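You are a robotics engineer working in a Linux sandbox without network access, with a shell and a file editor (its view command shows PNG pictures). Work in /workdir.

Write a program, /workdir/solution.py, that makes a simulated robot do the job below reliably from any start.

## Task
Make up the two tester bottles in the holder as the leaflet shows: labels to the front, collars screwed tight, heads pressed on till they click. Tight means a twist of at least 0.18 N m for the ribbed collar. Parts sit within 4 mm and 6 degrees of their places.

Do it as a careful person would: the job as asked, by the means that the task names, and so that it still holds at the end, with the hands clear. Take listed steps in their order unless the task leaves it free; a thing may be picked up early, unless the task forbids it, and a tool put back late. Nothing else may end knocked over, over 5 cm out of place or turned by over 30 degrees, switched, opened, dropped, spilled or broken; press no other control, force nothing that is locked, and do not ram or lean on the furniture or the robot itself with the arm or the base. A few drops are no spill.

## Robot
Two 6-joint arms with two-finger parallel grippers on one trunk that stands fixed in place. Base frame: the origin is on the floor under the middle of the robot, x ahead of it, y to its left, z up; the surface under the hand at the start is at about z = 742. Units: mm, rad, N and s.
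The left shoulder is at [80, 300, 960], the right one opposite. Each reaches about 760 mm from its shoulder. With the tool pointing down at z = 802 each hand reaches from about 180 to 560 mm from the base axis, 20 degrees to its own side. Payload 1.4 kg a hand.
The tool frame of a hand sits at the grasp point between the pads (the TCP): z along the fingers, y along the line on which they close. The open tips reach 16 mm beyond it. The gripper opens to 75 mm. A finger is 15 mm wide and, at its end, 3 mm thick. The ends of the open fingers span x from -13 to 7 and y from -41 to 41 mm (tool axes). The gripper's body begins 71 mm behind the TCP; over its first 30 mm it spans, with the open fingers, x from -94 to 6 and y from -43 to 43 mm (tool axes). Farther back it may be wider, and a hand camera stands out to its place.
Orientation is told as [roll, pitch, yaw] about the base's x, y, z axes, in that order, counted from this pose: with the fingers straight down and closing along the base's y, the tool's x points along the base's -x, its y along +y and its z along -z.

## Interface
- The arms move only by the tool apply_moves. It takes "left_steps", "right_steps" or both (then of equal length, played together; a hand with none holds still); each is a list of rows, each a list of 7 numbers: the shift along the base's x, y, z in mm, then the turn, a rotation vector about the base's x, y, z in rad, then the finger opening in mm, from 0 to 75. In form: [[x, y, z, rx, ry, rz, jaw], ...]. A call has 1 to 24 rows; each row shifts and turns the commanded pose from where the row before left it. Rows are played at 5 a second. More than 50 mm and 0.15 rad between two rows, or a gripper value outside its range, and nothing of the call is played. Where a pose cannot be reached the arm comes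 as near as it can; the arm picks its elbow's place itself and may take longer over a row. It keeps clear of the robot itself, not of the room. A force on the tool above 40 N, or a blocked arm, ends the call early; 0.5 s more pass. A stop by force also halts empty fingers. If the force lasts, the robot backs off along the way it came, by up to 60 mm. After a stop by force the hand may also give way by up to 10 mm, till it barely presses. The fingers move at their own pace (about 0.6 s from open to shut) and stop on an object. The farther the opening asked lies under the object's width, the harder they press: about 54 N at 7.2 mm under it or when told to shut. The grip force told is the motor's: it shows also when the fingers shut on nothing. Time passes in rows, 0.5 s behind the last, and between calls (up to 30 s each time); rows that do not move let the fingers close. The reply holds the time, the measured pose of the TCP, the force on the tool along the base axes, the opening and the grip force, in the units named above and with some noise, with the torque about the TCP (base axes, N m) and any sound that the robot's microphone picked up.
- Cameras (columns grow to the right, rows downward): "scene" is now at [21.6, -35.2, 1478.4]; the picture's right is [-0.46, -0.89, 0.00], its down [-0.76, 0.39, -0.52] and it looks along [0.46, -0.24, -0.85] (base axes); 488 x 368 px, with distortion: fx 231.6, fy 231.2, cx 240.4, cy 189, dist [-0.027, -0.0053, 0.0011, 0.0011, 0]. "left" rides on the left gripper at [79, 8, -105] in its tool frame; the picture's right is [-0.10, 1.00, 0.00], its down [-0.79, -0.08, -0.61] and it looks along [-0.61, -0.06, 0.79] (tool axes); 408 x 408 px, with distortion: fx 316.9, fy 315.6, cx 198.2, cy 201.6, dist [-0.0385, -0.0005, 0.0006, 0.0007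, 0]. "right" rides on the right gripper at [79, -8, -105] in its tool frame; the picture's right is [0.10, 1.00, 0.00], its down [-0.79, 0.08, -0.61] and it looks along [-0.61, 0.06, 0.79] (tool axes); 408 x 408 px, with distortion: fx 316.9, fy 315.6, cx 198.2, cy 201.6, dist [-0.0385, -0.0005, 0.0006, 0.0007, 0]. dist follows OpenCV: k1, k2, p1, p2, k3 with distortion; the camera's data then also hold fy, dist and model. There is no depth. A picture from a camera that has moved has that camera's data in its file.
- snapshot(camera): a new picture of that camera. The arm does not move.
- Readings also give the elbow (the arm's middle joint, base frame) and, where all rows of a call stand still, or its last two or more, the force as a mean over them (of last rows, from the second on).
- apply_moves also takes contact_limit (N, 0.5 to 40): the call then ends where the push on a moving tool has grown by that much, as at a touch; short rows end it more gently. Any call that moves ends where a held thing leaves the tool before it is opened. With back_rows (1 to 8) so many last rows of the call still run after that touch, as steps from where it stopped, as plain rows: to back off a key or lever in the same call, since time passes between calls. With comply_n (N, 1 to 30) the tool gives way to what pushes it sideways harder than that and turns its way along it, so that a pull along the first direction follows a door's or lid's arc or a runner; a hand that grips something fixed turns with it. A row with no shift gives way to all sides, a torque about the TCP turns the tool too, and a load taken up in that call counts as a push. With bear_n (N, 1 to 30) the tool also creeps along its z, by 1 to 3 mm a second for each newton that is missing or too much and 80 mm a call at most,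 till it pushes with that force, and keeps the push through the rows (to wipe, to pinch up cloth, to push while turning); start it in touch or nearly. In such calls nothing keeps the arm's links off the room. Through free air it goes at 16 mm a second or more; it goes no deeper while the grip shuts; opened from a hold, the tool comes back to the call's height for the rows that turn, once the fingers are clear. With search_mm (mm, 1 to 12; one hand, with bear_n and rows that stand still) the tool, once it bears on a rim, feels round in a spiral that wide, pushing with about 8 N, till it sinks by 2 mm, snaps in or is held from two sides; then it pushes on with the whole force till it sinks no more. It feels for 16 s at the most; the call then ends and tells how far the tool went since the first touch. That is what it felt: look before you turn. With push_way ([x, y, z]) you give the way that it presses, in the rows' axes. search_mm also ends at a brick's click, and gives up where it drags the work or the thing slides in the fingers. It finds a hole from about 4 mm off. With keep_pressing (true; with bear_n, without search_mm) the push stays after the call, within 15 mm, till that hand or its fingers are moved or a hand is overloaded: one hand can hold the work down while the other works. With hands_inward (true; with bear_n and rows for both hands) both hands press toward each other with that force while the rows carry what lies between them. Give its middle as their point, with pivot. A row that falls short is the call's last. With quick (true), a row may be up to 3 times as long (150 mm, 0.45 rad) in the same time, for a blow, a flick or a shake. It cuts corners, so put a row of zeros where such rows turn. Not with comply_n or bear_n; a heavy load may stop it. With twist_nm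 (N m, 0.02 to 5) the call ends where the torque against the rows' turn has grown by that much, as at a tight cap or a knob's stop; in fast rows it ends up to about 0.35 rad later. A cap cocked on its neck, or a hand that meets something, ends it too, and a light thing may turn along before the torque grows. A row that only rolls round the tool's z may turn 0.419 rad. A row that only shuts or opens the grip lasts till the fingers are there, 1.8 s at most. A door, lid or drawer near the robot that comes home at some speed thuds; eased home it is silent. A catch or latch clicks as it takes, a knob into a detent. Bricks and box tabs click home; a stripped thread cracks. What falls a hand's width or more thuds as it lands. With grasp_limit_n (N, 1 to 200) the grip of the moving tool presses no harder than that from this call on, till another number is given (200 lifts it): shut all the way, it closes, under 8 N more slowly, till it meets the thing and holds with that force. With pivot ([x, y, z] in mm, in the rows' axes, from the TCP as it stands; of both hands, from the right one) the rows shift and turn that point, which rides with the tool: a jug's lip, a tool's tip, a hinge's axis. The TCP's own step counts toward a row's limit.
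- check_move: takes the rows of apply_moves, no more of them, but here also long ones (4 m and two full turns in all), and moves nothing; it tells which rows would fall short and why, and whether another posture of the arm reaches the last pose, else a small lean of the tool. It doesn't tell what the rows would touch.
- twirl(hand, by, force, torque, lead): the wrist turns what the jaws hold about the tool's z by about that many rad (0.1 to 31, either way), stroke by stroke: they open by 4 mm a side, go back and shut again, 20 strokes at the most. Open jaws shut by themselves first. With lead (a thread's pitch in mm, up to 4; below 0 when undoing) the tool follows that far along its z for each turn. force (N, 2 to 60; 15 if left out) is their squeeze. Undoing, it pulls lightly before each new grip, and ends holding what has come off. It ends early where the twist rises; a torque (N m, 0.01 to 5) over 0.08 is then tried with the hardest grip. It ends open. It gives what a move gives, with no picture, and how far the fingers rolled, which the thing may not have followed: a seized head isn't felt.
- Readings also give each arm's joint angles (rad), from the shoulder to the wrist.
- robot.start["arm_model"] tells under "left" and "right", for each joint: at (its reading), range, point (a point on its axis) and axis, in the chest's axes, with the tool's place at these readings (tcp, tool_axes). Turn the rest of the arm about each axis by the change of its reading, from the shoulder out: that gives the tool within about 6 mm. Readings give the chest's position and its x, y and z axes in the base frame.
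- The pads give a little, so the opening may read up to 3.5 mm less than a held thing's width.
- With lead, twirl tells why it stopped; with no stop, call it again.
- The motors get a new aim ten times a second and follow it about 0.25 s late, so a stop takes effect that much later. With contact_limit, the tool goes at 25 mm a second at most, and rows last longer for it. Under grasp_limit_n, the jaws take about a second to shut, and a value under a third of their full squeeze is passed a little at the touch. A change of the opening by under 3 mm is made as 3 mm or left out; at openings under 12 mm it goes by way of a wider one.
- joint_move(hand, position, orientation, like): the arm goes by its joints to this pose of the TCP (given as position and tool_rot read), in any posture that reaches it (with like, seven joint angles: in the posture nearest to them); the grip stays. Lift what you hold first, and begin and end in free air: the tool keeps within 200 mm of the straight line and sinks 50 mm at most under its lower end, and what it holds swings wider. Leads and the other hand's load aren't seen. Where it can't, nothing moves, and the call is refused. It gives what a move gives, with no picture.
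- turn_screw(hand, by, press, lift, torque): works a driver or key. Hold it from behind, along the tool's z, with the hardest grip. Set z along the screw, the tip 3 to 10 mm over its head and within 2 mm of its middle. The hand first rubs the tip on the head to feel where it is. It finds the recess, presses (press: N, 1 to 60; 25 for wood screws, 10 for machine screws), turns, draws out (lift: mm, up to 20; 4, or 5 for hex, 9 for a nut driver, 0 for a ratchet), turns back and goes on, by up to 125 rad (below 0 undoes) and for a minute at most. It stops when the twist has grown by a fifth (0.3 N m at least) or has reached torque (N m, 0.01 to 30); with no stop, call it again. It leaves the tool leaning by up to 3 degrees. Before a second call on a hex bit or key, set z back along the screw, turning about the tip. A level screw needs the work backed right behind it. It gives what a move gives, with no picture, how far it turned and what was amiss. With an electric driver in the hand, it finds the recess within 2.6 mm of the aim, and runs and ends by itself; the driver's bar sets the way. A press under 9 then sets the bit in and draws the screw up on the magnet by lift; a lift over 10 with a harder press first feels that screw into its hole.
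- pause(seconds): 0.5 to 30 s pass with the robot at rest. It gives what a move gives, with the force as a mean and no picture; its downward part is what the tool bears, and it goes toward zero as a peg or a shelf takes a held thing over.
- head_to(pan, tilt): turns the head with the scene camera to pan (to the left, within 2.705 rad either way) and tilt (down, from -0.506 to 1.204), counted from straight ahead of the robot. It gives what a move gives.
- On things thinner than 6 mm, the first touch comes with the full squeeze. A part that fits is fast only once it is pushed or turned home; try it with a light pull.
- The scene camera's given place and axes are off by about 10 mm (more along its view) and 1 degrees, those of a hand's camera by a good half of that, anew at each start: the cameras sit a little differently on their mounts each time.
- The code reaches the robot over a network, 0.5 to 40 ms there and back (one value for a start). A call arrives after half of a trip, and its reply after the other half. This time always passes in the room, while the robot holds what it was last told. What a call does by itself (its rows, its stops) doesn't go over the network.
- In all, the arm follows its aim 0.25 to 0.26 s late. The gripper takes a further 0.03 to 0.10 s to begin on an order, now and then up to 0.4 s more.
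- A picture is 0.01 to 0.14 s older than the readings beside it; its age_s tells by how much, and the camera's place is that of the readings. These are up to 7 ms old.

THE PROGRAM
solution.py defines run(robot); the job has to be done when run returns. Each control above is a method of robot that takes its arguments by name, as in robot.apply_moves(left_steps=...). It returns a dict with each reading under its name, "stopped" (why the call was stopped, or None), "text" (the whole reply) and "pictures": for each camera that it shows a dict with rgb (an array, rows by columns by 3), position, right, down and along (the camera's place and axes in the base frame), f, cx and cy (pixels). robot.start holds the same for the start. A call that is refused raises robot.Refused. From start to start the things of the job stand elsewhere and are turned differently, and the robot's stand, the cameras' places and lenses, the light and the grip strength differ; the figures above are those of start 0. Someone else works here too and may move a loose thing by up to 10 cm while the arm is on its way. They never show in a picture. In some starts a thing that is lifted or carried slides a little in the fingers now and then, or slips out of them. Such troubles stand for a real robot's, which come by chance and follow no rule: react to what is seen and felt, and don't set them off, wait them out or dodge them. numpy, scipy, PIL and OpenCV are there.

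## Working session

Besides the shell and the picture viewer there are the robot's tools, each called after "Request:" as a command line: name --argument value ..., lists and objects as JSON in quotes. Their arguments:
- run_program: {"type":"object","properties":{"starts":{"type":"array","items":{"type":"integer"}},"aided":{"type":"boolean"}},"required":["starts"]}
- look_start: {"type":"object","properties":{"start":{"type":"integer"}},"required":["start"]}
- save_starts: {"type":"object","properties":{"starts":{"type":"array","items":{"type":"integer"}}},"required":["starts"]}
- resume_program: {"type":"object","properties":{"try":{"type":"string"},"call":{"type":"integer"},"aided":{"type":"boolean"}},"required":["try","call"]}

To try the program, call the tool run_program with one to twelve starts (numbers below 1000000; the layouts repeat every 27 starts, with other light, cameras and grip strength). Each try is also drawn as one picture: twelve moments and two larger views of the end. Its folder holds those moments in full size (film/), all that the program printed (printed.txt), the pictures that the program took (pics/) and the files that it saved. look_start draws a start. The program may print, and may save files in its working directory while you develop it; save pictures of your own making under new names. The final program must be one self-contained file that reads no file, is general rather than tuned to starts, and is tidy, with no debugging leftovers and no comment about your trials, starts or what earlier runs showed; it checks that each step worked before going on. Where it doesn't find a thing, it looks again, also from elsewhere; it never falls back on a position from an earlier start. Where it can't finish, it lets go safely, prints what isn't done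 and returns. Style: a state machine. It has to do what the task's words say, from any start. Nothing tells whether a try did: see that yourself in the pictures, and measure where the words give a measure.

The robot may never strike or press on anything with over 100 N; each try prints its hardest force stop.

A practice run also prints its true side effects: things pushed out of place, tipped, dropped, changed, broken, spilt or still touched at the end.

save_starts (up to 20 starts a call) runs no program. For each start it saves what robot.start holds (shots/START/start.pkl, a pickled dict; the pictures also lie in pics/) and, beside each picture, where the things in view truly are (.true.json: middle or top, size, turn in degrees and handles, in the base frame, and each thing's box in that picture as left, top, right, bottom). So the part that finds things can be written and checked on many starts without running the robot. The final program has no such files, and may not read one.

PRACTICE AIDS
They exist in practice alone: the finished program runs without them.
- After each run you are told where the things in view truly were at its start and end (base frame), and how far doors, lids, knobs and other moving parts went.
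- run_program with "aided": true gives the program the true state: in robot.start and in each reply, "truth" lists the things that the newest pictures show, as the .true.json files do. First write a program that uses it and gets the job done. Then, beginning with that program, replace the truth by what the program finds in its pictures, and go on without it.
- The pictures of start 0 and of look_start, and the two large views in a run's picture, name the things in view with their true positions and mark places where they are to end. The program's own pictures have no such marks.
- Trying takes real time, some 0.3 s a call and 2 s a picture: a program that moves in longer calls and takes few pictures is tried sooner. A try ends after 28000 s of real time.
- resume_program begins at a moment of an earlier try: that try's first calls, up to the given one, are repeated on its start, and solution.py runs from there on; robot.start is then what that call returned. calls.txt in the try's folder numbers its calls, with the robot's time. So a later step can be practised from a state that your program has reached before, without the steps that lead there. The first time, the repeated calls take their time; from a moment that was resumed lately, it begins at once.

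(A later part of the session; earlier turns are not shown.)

```bash
cd /workdir && cat src/g_hands.py src/h_eyes.py; cat dev/z_dev.py; cat dev/e18.py; ls dev
```

```text
# --------------------------------------------------------------------------------------- moving

class Hand:
    """Moves one arm and its fingers. Poses are the tool's true ones, as far as the world knows them."""
    ROWS = 24
    PARKED = 50 * DEG
    GIVE_PER_NM = 1 / np.array([80, 80, 80, 10, 10, 10]) + Arm.SAG_PER_NM

    def __init__(self, robot, planner, arm):
        self.robot, self.planner, self.world, self.arm = robot, planner, planner.world, arm
        self.aim, self.opening, self.reply = arm.read_pose, WIDE_OPEN, robot.start

    @property
    def load(self):
        return next((thing for thing in self.world.things if thing.hand is self.arm), None)

    def play(self, aims, **options):
        """Leads the commanded pose through some aims, a row for each."""
        poses = np.array([self.aim, *aims])
        steps = step_between(poses[:-1], poses[1:])
        rows = np.column_stack([steps[:, 3:], steps[:, :3], [self.opening] * len(steps)]).tolist()
        for first in range(0, len(rows), self.ROWS):
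            self.reply = self.robot.apply_moves(**{self.arm.name + "_steps": rows[first:first + self.ROWS]}, **options)
            for arm in self.world.arms.values():
                arm.take_readings(self.reply)
            if self.reply["stopped"] or "short" in self.reply["text"]:
                self.aim = self.arm.read_pose
                raise Trouble(f"the {self.arm.name} arm {self.reply['stopped'] or 'fell short'}")
        self.aim = poses[-1]

    def lag(self):
        """How far the tool stands from its aim: under 3 mm in free air, more where it touches something."""
        return np.linalg.norm(origin(self.aim) - origin(self.arm.read_pose))

    def bearing(self):
        """The force with which the tool presses down."""
        return self.reply[self.arm.name + "_contact_force"][2]

    def follow(self, joints, stride, **options):
        """Moves along a close row of joint readings, by up to stride mm a row and gentler at both ends."""
        joints = np.vstack([joints_for(self.arm.side, self.aim), joints])
        if joint_room(joints).min() < min(0, joint_room(joints[0])):
            raise Trouble(f"the {self.arm.name} arm is at the end of its reach")
        poses = link_frames(self.arm.side, joints)[-1]
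        pieces = step_between(poses[:-1], poses[1:])
        lengths = np.maximum(np.linalg.norm(pieces[:, 3:], axis=1), 330 * np.linalg.norm(pieces[:, :3], axis=1))
        covered = np.concatenate([[0], np.cumsum(lengths)])
        pace = np.ones(int(covered[-1] / stride) + 2)
        pace[[0, -1]] = 0.5
        marks = np.cumsum(pace) / pace.sum() * covered[-1]
        self.play(link_frames(self.arm.side, np.column_stack([np.interp(marks, covered, joint) for joint in joints.T]))[-1], **options)
        if self.lag() < 3:
            self.aim = stepped(self.aim, 0.3 * step_between(self.aim, self.arm.read_pose))

    def move(self, tool, stride=12):
        """Moves straight to a pose."""
        start = self.arm.frames(joints_for(self.arm.side, self.aim))[-1]
        self.follow(self.arm.solve(stepped(start, np.linspace(0, 1, 30)[1:, None] * step_between(start, tool))), stride)

    def withdraw(self, tool=None):
        """Backs off, or moves straight to a pose, with the tool turned as much as the arm's reach needs."""
        turns = np.array(sorted(itertools.product(range(-15, 16, 5), repeat=3), key=np.linalg.norm)) * DEG
        ends = stepped(backed_off(self.arm.pose) if tool is None else tool, np.hstack([turns, 0 * turns]))
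        self.move(ends[np.argmax(joint_room(self.arm.solve(ends)) > 0.02)])

    def get_clear(self):
        """Lifts the load free; without one, opens the fingers and backs off from whatever is close."""
        arm = self.arm
        if self.load:
            self.withdraw(shift(self.planner.lift_height(self.load) * Z) @ arm.pose)
        elif min(self.planner.clearance(arm, arm.joints)) < 12:
            self.open(self.opening or min(arm.gap + 12, WIDE_OPEN))
            self.withdraw()

    def settle(self, tool, within):
        """Moves to a pose and works off what the joints' friction leaves over; it stays higher if it bears on something."""
        for _ in range(4):
            self.move(tool, 8)
            if self.bearing() > 7:
                tool = shift(1.5 * Z) @ tool
            elif np.linalg.norm((origin(tool) - origin(self.arm.pose)) * [1, 1, 0.5]) < within:
                break

    def twist(self, tools, stride, torque):
        """Turns what is gripped along a row of poses; tells whether the twist rose to the torque."""
        try:
            self.follow(self.arm.solve(tools[1:]), stride, twist_nm=torque)
        except Trouble:
            if "torque" not in (self.reply["stopped"] or ""):
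                raise
            return True
        return False

    def press(self, tool, newtons):
        """Presses straight down through a pose, harder and harder up to a force; tells whether it clicked.
        The aim leads by what each soft joint gives, so that the tool does not swerve."""
        arm = self.arm
        for push in np.arange(1.0, 30, 1.5):
            sunk = np.clip(origin(tool)[2] - origin(arm.pose)[2], -10, 20)
            torques = push * np.concatenate([np.cross(Z, origin(arm.pose)), -Z]) @ arm.joint_twists() / 1000
            self.follow([arm.solve(shift(-sunk * Z) @ tool) + self.GIVE_PER_NM * torques], 10)
            if any(sound in str(self.reply.get("heard")) for sound in ("snap", "click")):
                return True
            if self.bearing() > newtons:
                break
        return False

    def margin(self):
        """The room to keep on a free way, given how well the hand's place among the things is known."""
        return 15 + 3 * np.linalg.norm(self.world.doubt(self.world.holder, self.arm, self.arm.pose)[3:])

    def sweep(self, waypoints, stride=40):
        """Moves through free air by the joints, after which the tool stands at its aim."""
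        self.follow(np.vstack([np.linspace(a, b, 40)[1:] for a, b in zip(waypoints, waypoints[1:])]), stride)
        lag = self.lag()
        if lag > 3:
            self.aim = self.arm.read_pose
        return lag

    def travel(self, tool):
        """Goes to a pose on a free way."""
        for _ in range(2):
            if self.sweep(self.planner.route(self.arm, self.arm.solve(tool), self.margin()), 28 if self.load else 40) < 6:
                return
        raise Trouble(f"the {self.arm.name} arm is held up")

    def rest_pose(self, azimuth):
        return self.arm.foot @ turn(Z, azimuth) @ shift((270, 0, 80)) @ leaning(0, 15 * DEG)

    def swing(self, outward=PARKED):
        """Draws the hand up and in, then swings it round: safe before anything is known of the bench."""
        side = self.arm.side
        poses = np.array([self.rest_pose(-side * self.arm.joints[0]), self.rest_pose(side * outward)])
        self.sweep([self.arm.joints, *joints_for(side, poses)])

    def park(self):
        home = self.rest_pose(self.arm.side * self.PARKED)
        if np.linalg.norm(origin(home) - origin(self.arm.pose)) > 60:
            self.travel(home)

    def keep_still(self):
        self.play([self.aim] * 2)

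    def open(self, opening):
        if self.opening != opening:
            self.opening = opening
            self.keep_still()

    def shut(self, force):
        self.opening = 0.0
        self.play([self.aim] * 3, grasp_limit_n=force)

# -------------------------------------------------------------------------------------- looking

class Eyes:
    """Takes pictures, keeps the world up to date with them, and searches for what is missing."""

    def __init__(self, robot, planner, hands):
        self.robot, self.planner, self.world, self.hands = robot, planner, planner.world, hands
        self.picture = None

    def snapshot(self, camera):
        self.picture = Picture(camera, self.robot.snapshot(camera=camera)["pictures"][camera])
        return self.world.attend(self.picture)

    def look(self, camera):
        """Updates all known things from a new picture and tells how each matched."""
        known = [thing for thing in self.world.things if thing.known and thing is not self.world.table]
        matches = collections.defaultdict(Match, self.world.observe(self.snapshot(camera), known))
        for bottle in self.world.bottles:
            if matches[bottle].share > 0.4 and self.label_is_behind(bottle):
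                self.world.put(bottle, bottle.pose @ turn(Z, np.pi), spread(0, 0), beside=bottle, hand=bottle.hand)
        return matches

    def label_is_behind(self, bottle):
        """Whether the latest picture shows a bottle's label on the side that is taken for its back."""
        picture, camera = self.picture, self.world.camera_pose(self.picture)
        facing = unit(carry(inverse(bottle.pose), origin(camera)) - 80 * Z)[0]
        patch = carry(bottle.pose, [(19.5 * np.sign(facing), y, z) for y in (-10, 0, 10) for z in range(60, 111, 5)])
        sight, pixels = patch - origin(camera), picture.project(carry(inverse(camera), patch))
        depth = cast(self.world.in_sight(picture.camera, [bottle]), origin(camera), unit(sight), shrink=-4)[0]
        shown = picture.shows(pixels) & (depth > np.linalg.norm(sight, axis=1))
        if abs(facing) < 0.3 or shown.sum() < 9:
            return False
        dye = sample(picture.tone, pixels[shown, None])[:, 0, 1] / PAINT_TONE[bottle.shape.paint, 1]
        return np.mean(dye > 0.55 if facing < 0 else np.abs(dye) < 0.3) > 0.8

    def track(self, thing, camera, slack, frame):
        """Looks at a thing that may have shifted by the slack; tells how it matched."""
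        world = self.world
        match = self.look(camera)[thing]
        if match.due >= 10 and match.share < 0.78:
            memory = world.remember()
            world.loosen(thing, slack, frame)
            shifted = world.observe(self.picture, [thing])[thing]
            if shifted.good and shifted.share > match.share + 0.08 and shifted.due > 0.7 * match.due:
                return shifted
            world.recall(memory)
        return match

    def glance(self, camera):
        """Looks, and searches anew for whatever stands loose and does not match any more."""
        matches = self.look(camera)
        for thing, match in matches.items():
            if match.due >= 40 and match.share < 0.5 and self.world.stands_loose(thing):
                self.find(thing, origin(thing.pose), 140)
        return matches

    def heading_holds(self, thing, pictures):
        """Tries a thing at all headings in some pictures, and turns it if clearly more of its edges show at another."""
        world, trials = self.world, []
        before, front = world.remember(), thing.pose[:3, 0]
        for angle, doubt in [(0, 0)] + [(angle, 1) for angle in range(0, 360, 20)]:
            world.put(thing, thing.pose @ turn(Z, angle * DEG), doubt * spread((0, 0, 8), (1, 1, 0)), thing, thing.hand)
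            matches = [world.observe(picture, [thing])[thing] for picture in pictures]
            holds = angle_between(thing.pose[:3, 0], front) < 12 * DEG
            trials.append((sum(match.due * (match.share - 0.5) for match in matches) + 5 * holds, holds, world.remember()))
            world.recall(before)
        _, holds, memory = max(trials, key=lambda trial: trial[0])
        world.recall(before if holds else memory)
        return holds

    def turning(self, collar, bottle, camera):
        """Looks how a bottle is turned in the holder, and how the light and shade of its collar's ribs run round it."""
        world, memory, outward = self.world, self.world.remember(), compass(50 * RIBS)
        world.jostle(world.stack_on(bottle), spread((0.7, 0.7, 3), (1.2, 1.2, 0.3)), bottle.pose)
        world.loosen(collar, spread(0, 0.4))
        self.look(camera)
        frame = pose(aligned(world.holder.pose, z_axis(bottle.pose))[:3, :3], origin(collar.pose))
        in_camera = inverse(world.camera_pose(self.picture)) @ frame
        side = carry(in_camera, RIB_RADIUS * outward[:, None] + np.outer(np.arange(3, 15, 0.5), Z))
        tone = sample(self.picture.tone, self.picture.project(side))[..., 0].mean(1)
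        facing = np.maximum(outward @ unit(origin(inverse(in_camera)) * (X + Y)) - 0.5, 0)
        angle = heading(inverse(frame) @ bottle.pose)
        world.recall(memory)
        return angle, (tone - gaussian_filter1d(tone, 12, mode="wrap")) * np.sqrt(facing)

    def confirm(self, thing, at, frame, beside):
        """Tries whether the latest picture shows a thing at about this pose, and enters it there if so."""
        memory = self.world.remember()
        self.world.put(thing, at, spread((3, 3, 10), (2, 2, 4)), beside, frame=frame)
        match = self.world.observe(self.picture, [thing])[thing]
        if match.due < 30 or match.share < 0.65:
            self.world.recall(memory)
        return thing.known

    def find(self, thing, near, radius):
        """Looks for a thing in the latest picture."""
        return Finder(self.world, [self.picture], thing, near, radius).find()

    def hints(self, thing, near, radius):
        """Where a thing seems to be in the latest picture."""
        return Finder(self.world, [self.picture], thing, near, radius).hints()

    def examine(self, arm, thing, spot):
        """Looks for a thing at a spot from three sides, which tells how it lies."""
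        azimuth = arm.bearing(spot) + self.world.random.normal(0, 0.15)
        pictures = [self.picture for aside, dip in ((-45, 35), (45, 35), (0, 60))
                    if self.go_and_look(arm, spot + 10 * Z, azimuth + aside * DEG, 250, dip * DEG)]
        return bool(pictures) and Finder(self.world, pictures, thing, spot, 120).find()

    def go_and_look(self, arm, points, azimuth=None, distance=280, dip=45 * DEG, behind=()):
        """Brings a hand's camera to see some points; gives the matches, none if there is no such view."""
        hand, points = self.hands[arm], np.atleast_2d(points)
        azimuth = arm.bearing(points.mean(0)) if azimuth is None else azimuth
        tool = self.planner.viewpoint(arm, points, azimuth, distance, hand.margin() + 10, dip, behind)
        if tool is None:
            return collections.defaultdict(Match)
        hand.travel(tool)
        hand.open(WIDE_OPEN)
        return self.look(arm.name)

    def set_camera(self, arm):
        """Finds how a hand's camera sits on its mount from the outline of the fingers."""
        for opening in (35, WIDE_OPEN):
            self.hands[arm].open(opening)
            self.world.observe(self.snapshot(arm.name), [arm])

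# ---- development harness
import pickle, os, time, io, traceback, sys
np.set_printoptions(suppress=True, linewidth=220, precision=1)
_G = globals()
_L = dict(calls=0, pics=0, job=None, f=None, truth={}, clock=0)
def log(*a):
    print(*a, file=_L['f'], flush=True)
def _short(t):
    w = _L['job'].world
    n = ''.join(x[:2] for x in t.name.split())
    for g in (w.pumps, w.collars, w.heads):
        if t in g: n += str(g.index(t))
    return n
def _statics():
    d = {k: v for k, v in _G.items() if isinstance(v, (Shape, Hold, type)) and not k.startswith('_')}
    d.update({f'State.{s.name}': s for s in State})
    return d
def _dump(job, path):
    ids = {id(v): k for k, v in _statics().items()}; ids[id(job.robot)] = 'robot'; ids[id(job.failures)] = 'none'
    class P(pickle.Pickler):
        def persistent_id(self, o):
            return 'none' if isinstance(o, Picture) else ids.get(id(o))
    with open(path, 'wb') as f: P(f).dump(job)
def _load(path, robot):
    d = _statics(); d['robot'] = robot; d['none'] = None
    class U(pickle.Unpickler):
        def persistent_load(self, k): return _G[k + 'S'][0] if k.endswith('_HOLD') else d[k]
    job = U(open(path, 'rb')).load(); w = job.world
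    if not hasattr(w, 'floor_heights'): w.floor_heights = {w.holder: PLATE_TOP, w.bottle_board: BOARD_TOP, w.pump_board: BOARD_TOP}
    job.planner.arms = list(w.arms.values())
    if robot: job.failures = (Trouble, robot.Refused, ValueError)
    if not hasattr(job, 'fallback'): job.fallback = State.CHOOSE
    for i, s in enumerate(job.steps): s.holds = (BOTTLE_HOLDS, RING_HOLDS, PUMP_HOLDS, COLLAR_HOLDS, HEAD_HOLDS)[i // 2]
    return job
class _Robot:
    def __init__(s, r): s._r = r; s.start = r.start; s.Refused = r.Refused
    def __getattr__(s, n):
        def call(**kw):
            _L['calls'] += 1
            r = getattr(s._r, n)(**kw)
            if n == 'snapshot':
                _L['pics'] += 1; _L['truth'] = r.get('truth') or []
                job = _L['job']; d = dict(r['pictures'][kw['camera']]); d['rgb'] = cv2.imencode('.png', np.asarray(d['rgb']))[1]
                pickle.dump((kw['camera'], d, _L['truth']), open(f"st/p{_L['pics']:03d}.pkl", 'wb')); _dump(job, f"st/p{_L['pics']:03d}.job")
            elif n == 'apply_moves':
                h = 'left' if 'left_steps' in kw else 'right'; R = np.array(kw[h + '_steps'])
                o = {k: v for k, v in kw.items() if not k.endswith('steps')}
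                extra = {k: v for k, v in r.items() if not k.startswith(('left_', 'right_', 'left joints', 'right joints', 'chest', 'head', 'text', 'pictures', 'clock', 'truth', 'stop'))}
                log(f"   c{_L['calls']} t{r['clock']:.0f} {h[0]} n{len(R)} d{R[:, :3].sum(0)} r{R[:, 3:6].sum(0) / DEG} j{R[-1, 6]:.0f} {o or ''} -> {np.array(r[h + '_position'])} F{np.array(r[h + '_contact_force'])} M{r[h + '_moment']} g{r[h + '_finger_gap']}/{r[h + '_finger_force']} {(r['stopped'] or '')[:70]} {extra or ''}{_yaw(r)}")
            elif n != 'head_to':
                log(f"   c{_L['calls']} {n} {kw}", {k: v for k, v in r.items() if not k.startswith(('chest', 'head', 'text', 'pictures', 'truth')) and not any(x in k for x in ('elbow', 'joint', 'rot'))})
            return r
        return call
_NM = {'holder': 'bottle holder', 'green ring': 'green neck ring', 'pink ring': 'pink neck ring', 'collar': 'ribbed collar', 'head': 'pump head'}
def _true(t):
    c = carry(t.pose, t.shape.middle)
    T = [x for x in _L['truth'] if x['name'] == _NM.get(t.name, t.name)]
    return min(T, key=lambda x: np.linalg.norm(c - x['centre'])) if T else None
def _yaw(r):
    job = _L['job']
    if job.state is not State.TIGHTEN or not r.get('truth'): return ''
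    _L['truth'] = r['truth']; a, b = _true(job.step.part), _true(job.step.base)
    return f" Y{(b['yaw'] - a['yaw']) % 360:.0f}" if a and b else ''
def _rel(job):
    st = job.step
    if not st or not st.part.known: return ''
    p = st.part; o = ''
    r = to_twist(inverse(st.goal) @ p.pose)
    if np.linalg.norm(r[3:5]) < 30: o += f" seat{r[3:]} ax{z_axis(inverse(st.goal) @ p.pose)[:2] / DEG}" + ('' if p.shape.round else f" yaw{r[2] / DEG:.1f}") + f" btilt{tilt(st.base.pose) / DEG:.1f}"
    if p.hand: o += f" inhand{carry(p.local, st.hold.height * Z)} a{z_axis(p.local)[:2] / DEG}"
    for t in (p, st.base):
        x = _true(t)
        if x: o += f" T{carry(t.pose, t.shape.middle) - x['centre']}" + (f"/{x.get('tilt')}" if x.get('tilt') else '')
    return o
def _wrap(cls, name, after):
    f = getattr(cls, name)
    def g(self, *a, **k):
        r = f(self, *a, **k); after(self, r, *a, **k); return r
    setattr(cls, name, g)
def _after_obs(w, m, pic, subjects, seek=True, **k):
    if seek and _L['f'] and sys._getframe(2).f_code.co_name not in ('try_out', 'heading_holds', '<listcomp>'): log(f"  p{_L['pics']} {pic.camera[0]} " + ' '.join(f"{_short(k)}{v.due}:{v.share * 100:.0f}" for k, v in m.items() if v.due) + _rel(_L['job']))
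_wrap(World, 'observe', _after_obs)
_wrap(Finder, 'hints', lambda s, r: _L['f'] and log('  hints', *r, (lambda x: x and (x['centre'], x.get('yaw'), x.get('tilt')))(_true(s.thing)) or ''))
_wrap(Finder, 'find', lambda s, r: _L['f'] and (t := s.thing) and log(f"  find {_short(t)} {r} {origin(t.pose)} h{heading(t.pose) / DEG:.0f} t{tilt(t.pose) / DEG:.0f}", (lambda x: x and (x['centre'], x.get('yaw'), x.get('tilt')))(_true(t)) or ''))
_adv = Job.advance
class _Stop(BaseException): pass
def _advance(job):
    i = next((i for i, s in enumerate(job.steps) if s is job.step), -1)
    log(f"== {job.state.name} step{i} {job.step.part.name if job.step else ''} call{_L['calls']} cpu{time.process_time():.0f}")
    _dump(job, f"st/c{_L['calls']}_{job.state.name}.job")
    if STOP and STOP(job, i): raise _Stop
    _adv(job)
Job.advance = _advance
Trouble.__init__ = lambda s, *a: (Exception.__init__(s, *a), _L['f'] and 'torque grew' not in a[0] and log('!! Trouble', a[0][:110]), None)[2]
def run(robot):
    os.makedirs('st', exist_ok=True); _L['f'] = open('log.txt', 'w'); robot = _Robot(robot)
    if RESUME:
        job = _load(RESUME, robot); _L['calls'] = int(os.path.basename(RESUME)[1:].split('_')[0])
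    else: job = Job(robot)
    _L['job'] = job
    try:
        if EXPERIMENT: EXPERIMENT(job)
        else: job.run()
    except _Stop: pass
    except Exception: log(traceback.format_exc()); print(traceback.format_exc()[-400:])
    log(f"end calls{_L['calls']} pics{_L['pics']} cpu{time.process_time():.0f}")
STOP = RESUME = EXPERIMENT = None
_wrap(Hand, 'play', lambda h, r, *a, **k: _L['f'] and h.lag() > 2 and log('      lag', origin(h.aim) - origin(h.arm.read_pose), (joints_for(h.arm.side, h.aim) - h.arm.joints) * 1000))
_wrap(Job, 'spring_back', lambda j, r: _L['f'] and log(f'@@ shift {r / DEG:.1f}'))
def EXPERIMENT(job):
    w=job.world
    for h in job.hands.values(): h.opening=h.arm.gap; h.opening=min(h.opening,75); job.eyes.set_camera(h.arm)
    job.eyes.snapshot('scene')
    T={x['name']:x for x in _L['truth']}; a,b=(np.array(T[c+' bottle']['centre']) for c in COLOURS)
    H=shift((a+b)/2-w.bottles[0].shape.middle[2]*Z)@turn(Z,np.arctan2(-(a-b)[0],(a-b)[1]))@shift((-POCKET_X,0,-PLATE_TOP))
    w.put(w.table,shift(origin(H)*Z),spread(0,(0,0,1))); w.put(w.holder,H,spread((0,0,1),(1,1,.1)),w.table)
    w.put(w.pump_board,H@shift((30,-256,0)),spread((0,0,4),(10,10,.1)),w.table)
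    for s in job.steps: w.put(s.part,s.goal,spread((.2,.2,1),(.7,.7,.3)),s.base,frame=s.goal)
    job.eyes.look('scene')
    for i in (6,7):
        step=job.step=job.steps[i]; job.state=State.TIGHTEN
        al=shift(origin(step.goal))@step.hold.grips(range(10,41,10)).reshape(-1,4,4)
        al=al[np.abs(al[:,:3,1]@step.goal[:3,0])<.1]
        C={a:job.planner.handling_cost(a,al,0,step.hold,w.stack_on(step.base)) for a in job.hands}
        arm=min(C,key=lambda a:C[a].min()); hand=job.hands[arm]; g=inverse(step.goal)@al[C[arm].argmin()]
        g=turn(Z,np.arctan(g[0,1]/g[1,1]))@g
        mid=carry(w.holder.pose,80*Z)
        for aside,d in ((0,400),(-.5,280),(.5,280)): job.eyes.go_and_look(arm,mid,arm.bearing(mid)+aside,d,behind=[w.holder,*w.bottles])
        at=lambda d: step.goal@turn(Z,d*DEG)@g
        hand.open(step.hold.opening); hand.travel(backed_off(at(6),80)); job.eyes.look(arm.name); hand.move(backed_off(at(6),30)); job.eyes.look(arm.name); hand.move(at(6)); job.eyes.look(arm.name)
        hand.move(at(6)); Y=lambda:int(_yaw(hand.reply)[2:]); M=lambda:hand.reply[arm.name+'_moment'][2]
        y0,m0=Y(),M(); hand.shut(FIRM_GRIP); o=[]
        for d in np.arange(6,-10.1,-1):
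            hand.move(at(d),8); o.append(f"{M():.2f}@{(Y()-y0+180)%360-180}")
            if M()>.5: break
        print(COLOURS[i-6],'free',m0,'| Nm@deg',' '.join(o))
        hand.open(step.hold.opening); hand.move(at(0)); hand.move(backed_off(at(0),80)); hand.park()
_run=run
def run(robot):
    robot.start['pictures']={c:robot.snapshot(camera=c)['pictures'][c] for c in ('left','right')}
    _run(robot)
ba0.py
bulk.py
core.py
e1.py
e10.py
e11.py
e18.py
e2.py
e3.py
e4.py
e5.py
e6.py
e7.py
e8.py
e9.py
exlib.py
fing.py
fit0.py
fitshape.py
fr.py
fs1.py
fs2.py
g.json
h1.py
h2.py
h3.py
h4.py
h5.py
kerr.py
kin.py
mont.py
ortho.py
ov.py
r9.py
show0.py
t2.py
t3.py
t4.py
t5.py
t6.py
t_ik.py
truecam.py
v.py
z_dev.py
zoom.py
```

```bash
cd /workdir && grep -n -E "^==|^!!|hints|find" runs/055_start235/log.txt | cut -c1-220 | head -80; cat src/a_geometry.py | head -60
```

```text
1:== PICK step9 head call628 cpu1
11:!! Trouble the fingers missed it
12:== RECOVER step9 head call637 cpu17
18:== CHOOSE step9 head call642 cpu17
20:== PICK step9 head call643 cpu17
31:!! Trouble the fingers missed it
32:== RECOVER step9 head call652 cpu35
38:== CHOOSE step9 head call657 cpu35
40:== PICK step9 head call658 cpu36
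49:!! Trouble the fingers missed it
50:== RECOVER step9 head call666 cpu53
57:== CHOOSE step9 head call671 cpu53
59:== PICK step9 head call672 cpu54
69:== CHOOSE step9 head call681 cpu72
71:== SET_ASIDE step9 head call682 cpu72
87:== CHOOSE step9 head call694 cpu74
89:== LOCATE step9 head call695 cpu74
94:  hints [ 192.4 -163.6  751.8] [ 380.4 -160.   752.2] ([380.0, -160.0, 750.0], 4.0, 93)
96:!! Trouble the right arm fell short
97:== RECOVER step9 head call700 cpu76
102:== CHOOSE step9 head call703 cpu76
104:== LOCATE step9 head call704 cpu76
107:  hints [ 196.9 -201.   751.8] [ 376.6 -160.7  752.2] ([380.0, -160.0, 750.0], 4.0, 93)
109:!! Trouble the right arm fell short
110:== RECOVER step9 head call707 cpu77
115:== CHOOSE step9 head call710 cpu77
117:== LOCATE step9 head call711 cpu78
120:  hints [ 379.8 -163.7  754.2] [ 203.2 -136.8  752.1] ([380.0, -160.0, 750.0], 4.0, 93)
127:  find he0 True [ 394.9 -151.8  755.1] h-12 t91 ([380.0, -160.0, 750.0], 4.0, 93)
128:== PICK step9 head call719 cpu92
144:== CHOOSE step9 head call731 cpu108
146:== HAND_OVER step9 head call732 cpu108
169:== CHOOSE step9 head call750 cpu123
171:== CARRY step9 head call751 cpu123
182:== PRESS step9 head call758 cpu125
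206:== RELEASE step9 head call776 cpu131
210:== CHECK step9 head call778 cpu131
213:== CHOOSE step9 head call780 cpu132
214:== FINISH step9 head call780 cpu132
"""Makes up the two tester bottles: bottles, neck rings, pumps, collars, heads.

The arms' readings are some millimetres and degrees off, so one Kalman filter (World) holds the
errors of both arms and all cameras together with the pose of every thing. Each picture updates
it by matching the edges of the things' known shapes. Planner finds grips and free paths in that
world, and Job is the state machine that works through the leaflet and checks every step.
Units: mm, rad, N. Poses are 4 x 4 matrices, twists are (turn, shift).
"""
import collections
import contextlib
import functools
import itertools
from dataclasses import dataclass, replace
from enum import Enum, auto

import cv2
import numpy as np
from scipy.ndimage import gaussian_filter1d
from scipy.sparse.csgraph import dijkstra
from scipy.spatial import ConvexHull
from scipy.spatial.transform import Rotation

# ------------------------------------------------------------------------------------ geometry

DEG = np.pi / 180
X, Y, Z = np.eye(3)


def unit(v):
    return v / (np.linalg.norm(v, axis=-1, keepdims=True) + 1e-12)


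def wrap(angle):
    return (angle + np.pi) % (2 * np.pi) - np.pi


def angle_between(a, b):
    return np.arccos(np.clip(np.sum(unit(a) * unit(b), -1), -1, 1))


def pose(axes=np.eye(3), at=(0, 0, 0)):
    result = np.zeros(np.broadcast_shapes(np.shape(axes)[:-2], np.shape(at)[:-1]) + (4, 4))
    result[..., :3, :3], result[..., :3, 3], result[..., 3, 3] = axes, at, 1
    return result


def shift(by):
    return pose(at=by)


def turn(axis, angle):
    """Pose, or poses for many angles, turned about a unit axis through the origin."""
    k, angle = np.cross(np.eye(3), axis), np.asarray(angle, float)[..., None, None]
    return pose(np.eye(3) + np.sin(angle) * k + (1 - np.cos(angle)) * (k @ k))


def turn_about(point, axis, angle):
    return shift(point) @ turn(axis, angle) @ shift(-point)
```

```bash
cd /workdir && cat src/e_finder.py; grep -n "TRUNK" -A6 src/b_shapes.py | head -40
```

```text
# -------------------------------------------------------------------------------------- finding

@functools.cache
def surface(shape):
    """Points on the outside of a shape, with their normals and paints."""
    random, found = np.random.default_rng(0), []
    for way in unit(random.normal(size=(24, 3))):
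        eye = shape.middle + 1000 * way
        rays = unit(random.uniform(shape.corners.min(0), shape.corners.max(0), (120, 3)) - eye)
        depth, paint, normal, _ = cast([(shape, np.eye(4))], eye, rays)
        met = np.isfinite(depth)
        found.append(np.column_stack([eye + rays[met] * depth[met, None], normal[met], paint[met]]))
    rows = random.permutation(np.vstack(found))[:300]
    return rows[:, :3], rows[:, 3:6], rows[:, 6].astype(int)


def misfit(tone, paint, normal):
    return np.sum(((tone - lit(paint, normal)) / PAINT_SPREAD[paint]) ** 2, -1)


class Evidence:
    """What a picture shows beyond the things known so far: for each pixel, the depth of what is known
    and the misfit of colour that a new thing has to beat. White at the back is the leaflet's paper."""
    STRIDE = 3

    def __init__(self, world, picture):
        self.picture, self.camera = picture, world.camera_pose(picture)
        grid = np.stack(np.meshgrid(*(np.arange(1.0, size, self.STRIDE) for size in picture.size)), -1)
        eye, rays = origin(self.camera), picture.rays(grid.reshape(-1, 2)) @ self.camera[:3, :3].T
        depth, paint, normal, _ = cast(world.in_sight(picture.camera), eye, rays)
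        depth = np.minimum(depth, 1e4)
        ahead = np.all(np.abs((eye + rays * depth[:, None])[:, :2] - (430, 0)) < (230, 500), 1)
        known = ahead & (paint != PAINT["other"])
        offsets = sample(picture.tone, grid).reshape(-1, 3) - lit(paint, normal)
        self.tone = picture.tone - np.median(offsets[known] if known.any() else offsets, 0)

        def full(values):
            return cv2.resize(values.reshape(*grid.shape[:2], -1).astype(np.float32), tuple(picture.size),
                              interpolation=cv2.INTER_NEAREST)

        as_known = np.sum(((self.tone - full(lit(paint, normal))) / full(PAINT_SPREAD[paint])) ** 2, -1)
        as_any = np.min([misfit(self.tone, each, 0.7 * Z) for name, each in PAINT.items() if name != "other"], 0)
        paper = (full(paint) == PAINT["other"]) & (misfit(self.tone, PAINT["white"], 0.7 * Z) < 12)
        self.depth, self.rival = full(depth), np.minimum(np.minimum(as_known, as_any + 6), 12) * ~paper

    def rays_to(self, paint):
        row, column = np.nonzero(self.rival - misfit(self.tone, paint, 0.7 * Z) > 2)
        return self.picture.rays(np.column_stack([column, row]).astype(float)) @ self.camera[:3, :3].T

    def scores(self, shape, poses):
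        """For each pose, how far a shape's paints show inside its outline and not around it; 1 at best."""
        points, normals, paints = surface(shape)
        sight, normals = carry(poses, points) - origin(self.camera), normals @ np.swapaxes(poses[:, :3, :3], 1, 2)
        pixels, reach = self.picture.project(sight @ self.camera[:3, :3]), np.linalg.norm(sight, axis=-1)

        def evidence(at, paint, normal, distance):
            column, row = np.moveaxis(np.clip(at.round(), 0, self.picture.size - 1).astype(int), -1, 0)
            shown = self.picture.shows(at, 0) & (distance < self.depth[row, column] + 15)
            return shown * np.tanh((self.rival[row, column] - misfit(self.tone[row, column], paint, normal)) / 3)

        facing = np.maximum(-np.sum(sight * normals, -1), 0) / np.sqrt(np.bincount(paints))[paints]
        inside = np.sum(facing * evidence(pixels, paints, normals, reach).clip(-0.2), 1) / facing.sum(1).clip(1e-9)
        ways = compass(16)[:, :2]
        outermost = np.take_along_axis(pixels, (pixels @ ways.T).argmax(1)[..., None], 1)
        outermost = np.hstack([outermost, (outermost + np.roll(outermost, 1, 1)) / 2])
        around = outermost + np.vstack([ways, ways]) * (2 + 6 * self.picture.focal[0] / reach.mean(1))[:, None, None]
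        return inside - 1.5 * np.maximum(evidence(around, shape.paint, 0.7 * Z, 0), 0).mean(1)


class Finder:
    """Looks for a thing within a radius of a point, in one picture or in several that an arm has just taken."""
    ROUNDS = ((0.15, 60), (0.15, 40), (0.08, 24), (0.04, 16), (0.02, 12))  # scatter, and how many guesses are kept

    def __init__(self, world, pictures, thing, near, radius):
        self.world, self.pictures, self.thing, self.near, self.radius = world, pictures, thing, near, radius
        self.riders = {rider: inverse(thing.pose) @ rider.pose for rider in world.riders(thing)}
        self.before = world.remember()
        for each in (thing, *self.riders):
            each.known = False
        self.bare = world.remember()
        self.views = [Evidence(world, world.attend(picture)) for picture in pictures]
        world.recall(self.before)

    def scores(self, poses):
        return np.mean([view.scores(self.thing.shape, poses) for view in self.views], 0)

    def allowed(self, spots):
        return (np.linalg.norm(spots - self.near[:2], axis=1) < self.radius) & self.world.on_bench(spots)

    def seeds(self, view, propped):
        """A trial for each pixel of the thing's paint: attitude, x, y, heading, two slopes and a rise."""
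        shape, random, rays = self.thing.shape, self.world.random, view.rays_to(self.thing.shape.paint)
        attitude = random.integers(-1, len(shape.attitudes), len(rays)).clip(0)
        headings, rise = random.uniform(0, 2 * np.pi, len(rays)), propped * random.exponential(15, len(rays))
        core, middle = np.moveaxis(carry(turn(Z, headings) @ shape.attitudes[attitude], [shape.core, shape.middle]), 1, 0)
        drop = origin(self.world.table.pose)[2] + BOARD_TOP / 2 + core[:, 2] + rise - origin(view.camera)[2]
        spots = (origin(view.camera) + rays * (drop / np.minimum(rays[:, 2], -0.01))[:, None] + middle - core)[:, :2]
        return np.column_stack([attitude, spots, headings, propped * random.normal(0, 0.3, spots.shape), rise])[self.allowed(spots)]

    def poses_of(self, trials):
        shape = self.thing.shape
        cores = self.world.resting(shape, shape.attitudes[trials[:, 0].astype(int)], trials[:, 1:3], trials[:, 3]) @ shift(shape.core)
        return stepped(cores, np.insert(trials[:, 4:], [2] * 3, 0, axis=1)) @ shift(-shape.core)

    def guesses(self, propped=False):
        """The thing's likeliest poses, at rest on a floor or else propped on anything, by a particle search."""
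        shape, random = self.thing.shape, self.world.random
        trials = np.vstack([self.seeds(view, propped) for view in self.views])
        if not len(trials):
            return []
        size = np.ptp(shape.corners, axis=0)[:2].min()
        _, cell, crowd = np.unique((trials[:, 1:3] / size).round(), axis=0, return_inverse=True, return_counts=True)
        chance = 1 / np.sqrt(crowd[cell.ravel()])
        trials = random.choice(trials, 1000 + 600 * len(shape.attitudes) + 2000 * propped, p=chance / chance.sum())
        scales = np.array([0, size, size, 2.5, propped, propped, size * propped])
        for scatter, kept in np.repeat(self.ROUNDS, 1 + propped, 0):
            trials = trials + random.normal(size=trials.shape) * scatter * scales
            poses = self.poses_of(trials)
            scores, best = self.scores(poses) - ~self.allowed(trials[:, 1:3]), []
            left = np.where(scores > scores.max() - 0.25 - 4 * scatter, scores, -np.inf)
            while len(best) < kept and np.isfinite(left.max()):
                best.append(left.argmax())
                apart = trials - trials[best[-1]]
                spins = shape.round and abs(z_axis(poses[best[-1]])[2]) > 0.8
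                alike = ((np.abs(wrap(apart[:, 3])) < 0.6) | spins) & (apart[:, 0] == 0)
                left[alike & (np.linalg.norm(apart[:, 1:3], axis=1) < 0.7 * size)] = -np.inf
            trials = np.repeat(trials[best], 40, 0)
        return [poses[index] for index in best if scores[index] > 0.2]

    def hints(self):
        """Up to two places where the thing's colours seem to show."""
        spots = [carry(guess, self.thing.shape.middle) for guess in self.guesses()]
        return spots[:1] + [spot for spot in spots if np.linalg.norm(spot - spots[0]) > 100][:1]

    def try_out(self, guess):
        """Fits the thing to the pictures from a guess; gives how well its edges and its colours match."""
        world, thing = self.world, self.thing
        close = self.pictures[0].camera != "scene" and thing not in world.floor_heights
        world.recall(self.bare)
        world.set_down(thing, guess, 6 if close else 30)
        matches = [world.observe(world.attend(picture), [thing], seek=close)[thing] for picture in self.pictures]
        due = sum(match.due for match in matches)
        return Match(due, sum(match.due * match.share for match in matches) / max(due, 1)), self.scores(thing.pose[None])[0]

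    def accepts(self, match, score):
        """Dull colours will do from afar, or where the edges match closely from several sides, as in a shadow."""
        lenient = self.pictures[0].camera == "scene" or len(self.pictures) > 1 and match.share > 0.78
        return match.sure and score > (0.25 if lenient else 0.42) and not self.world.is_sunk(self.thing)

    def find(self):
        """Enters the thing in the world where it matches best, if it does anywhere. What stood on it goes along."""
        world, thing, results = self.world, self.thing, []
        for propped in (False, True)[:len(self.pictures)]:
            for guess in self.guesses(propped):
                match, score = self.try_out(guess)
                if self.accepts(match, score):
                    unlikely = 0.25 * (propped or min(tilt(guess), 1)) / len(self.pictures) + 0.05 * propped
                    results.append((match.share + score - unlikely, world.remember()))
        world.recall(max(results, key=lambda result: result[0])[1] if results else self.before)
        for rider, place in self.riders.items() if results else ():
            world.put(rider, thing.pose @ place, spread((0.2, 0.2, 2), (1, 1, 0.3)), thing)
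        return bool(results)
256:TRUNK = Shape([block("other", (-38, 0, 433), (400, 880, 866)), block("other", (-50, 0, 1200), (200, 130, 700)),
257-               *(pipe("other", (60, y, 700), (60, y, 1090), 60, ()) for y in (300, -300))])
258-TABLE = Shape([block("wood", (500, 0, -50), (1400, 2400, 100))])
259-BACKDROP = Shape([block("other", (445, 0, 300), (400, 2400, 600))])
260-
261-
```

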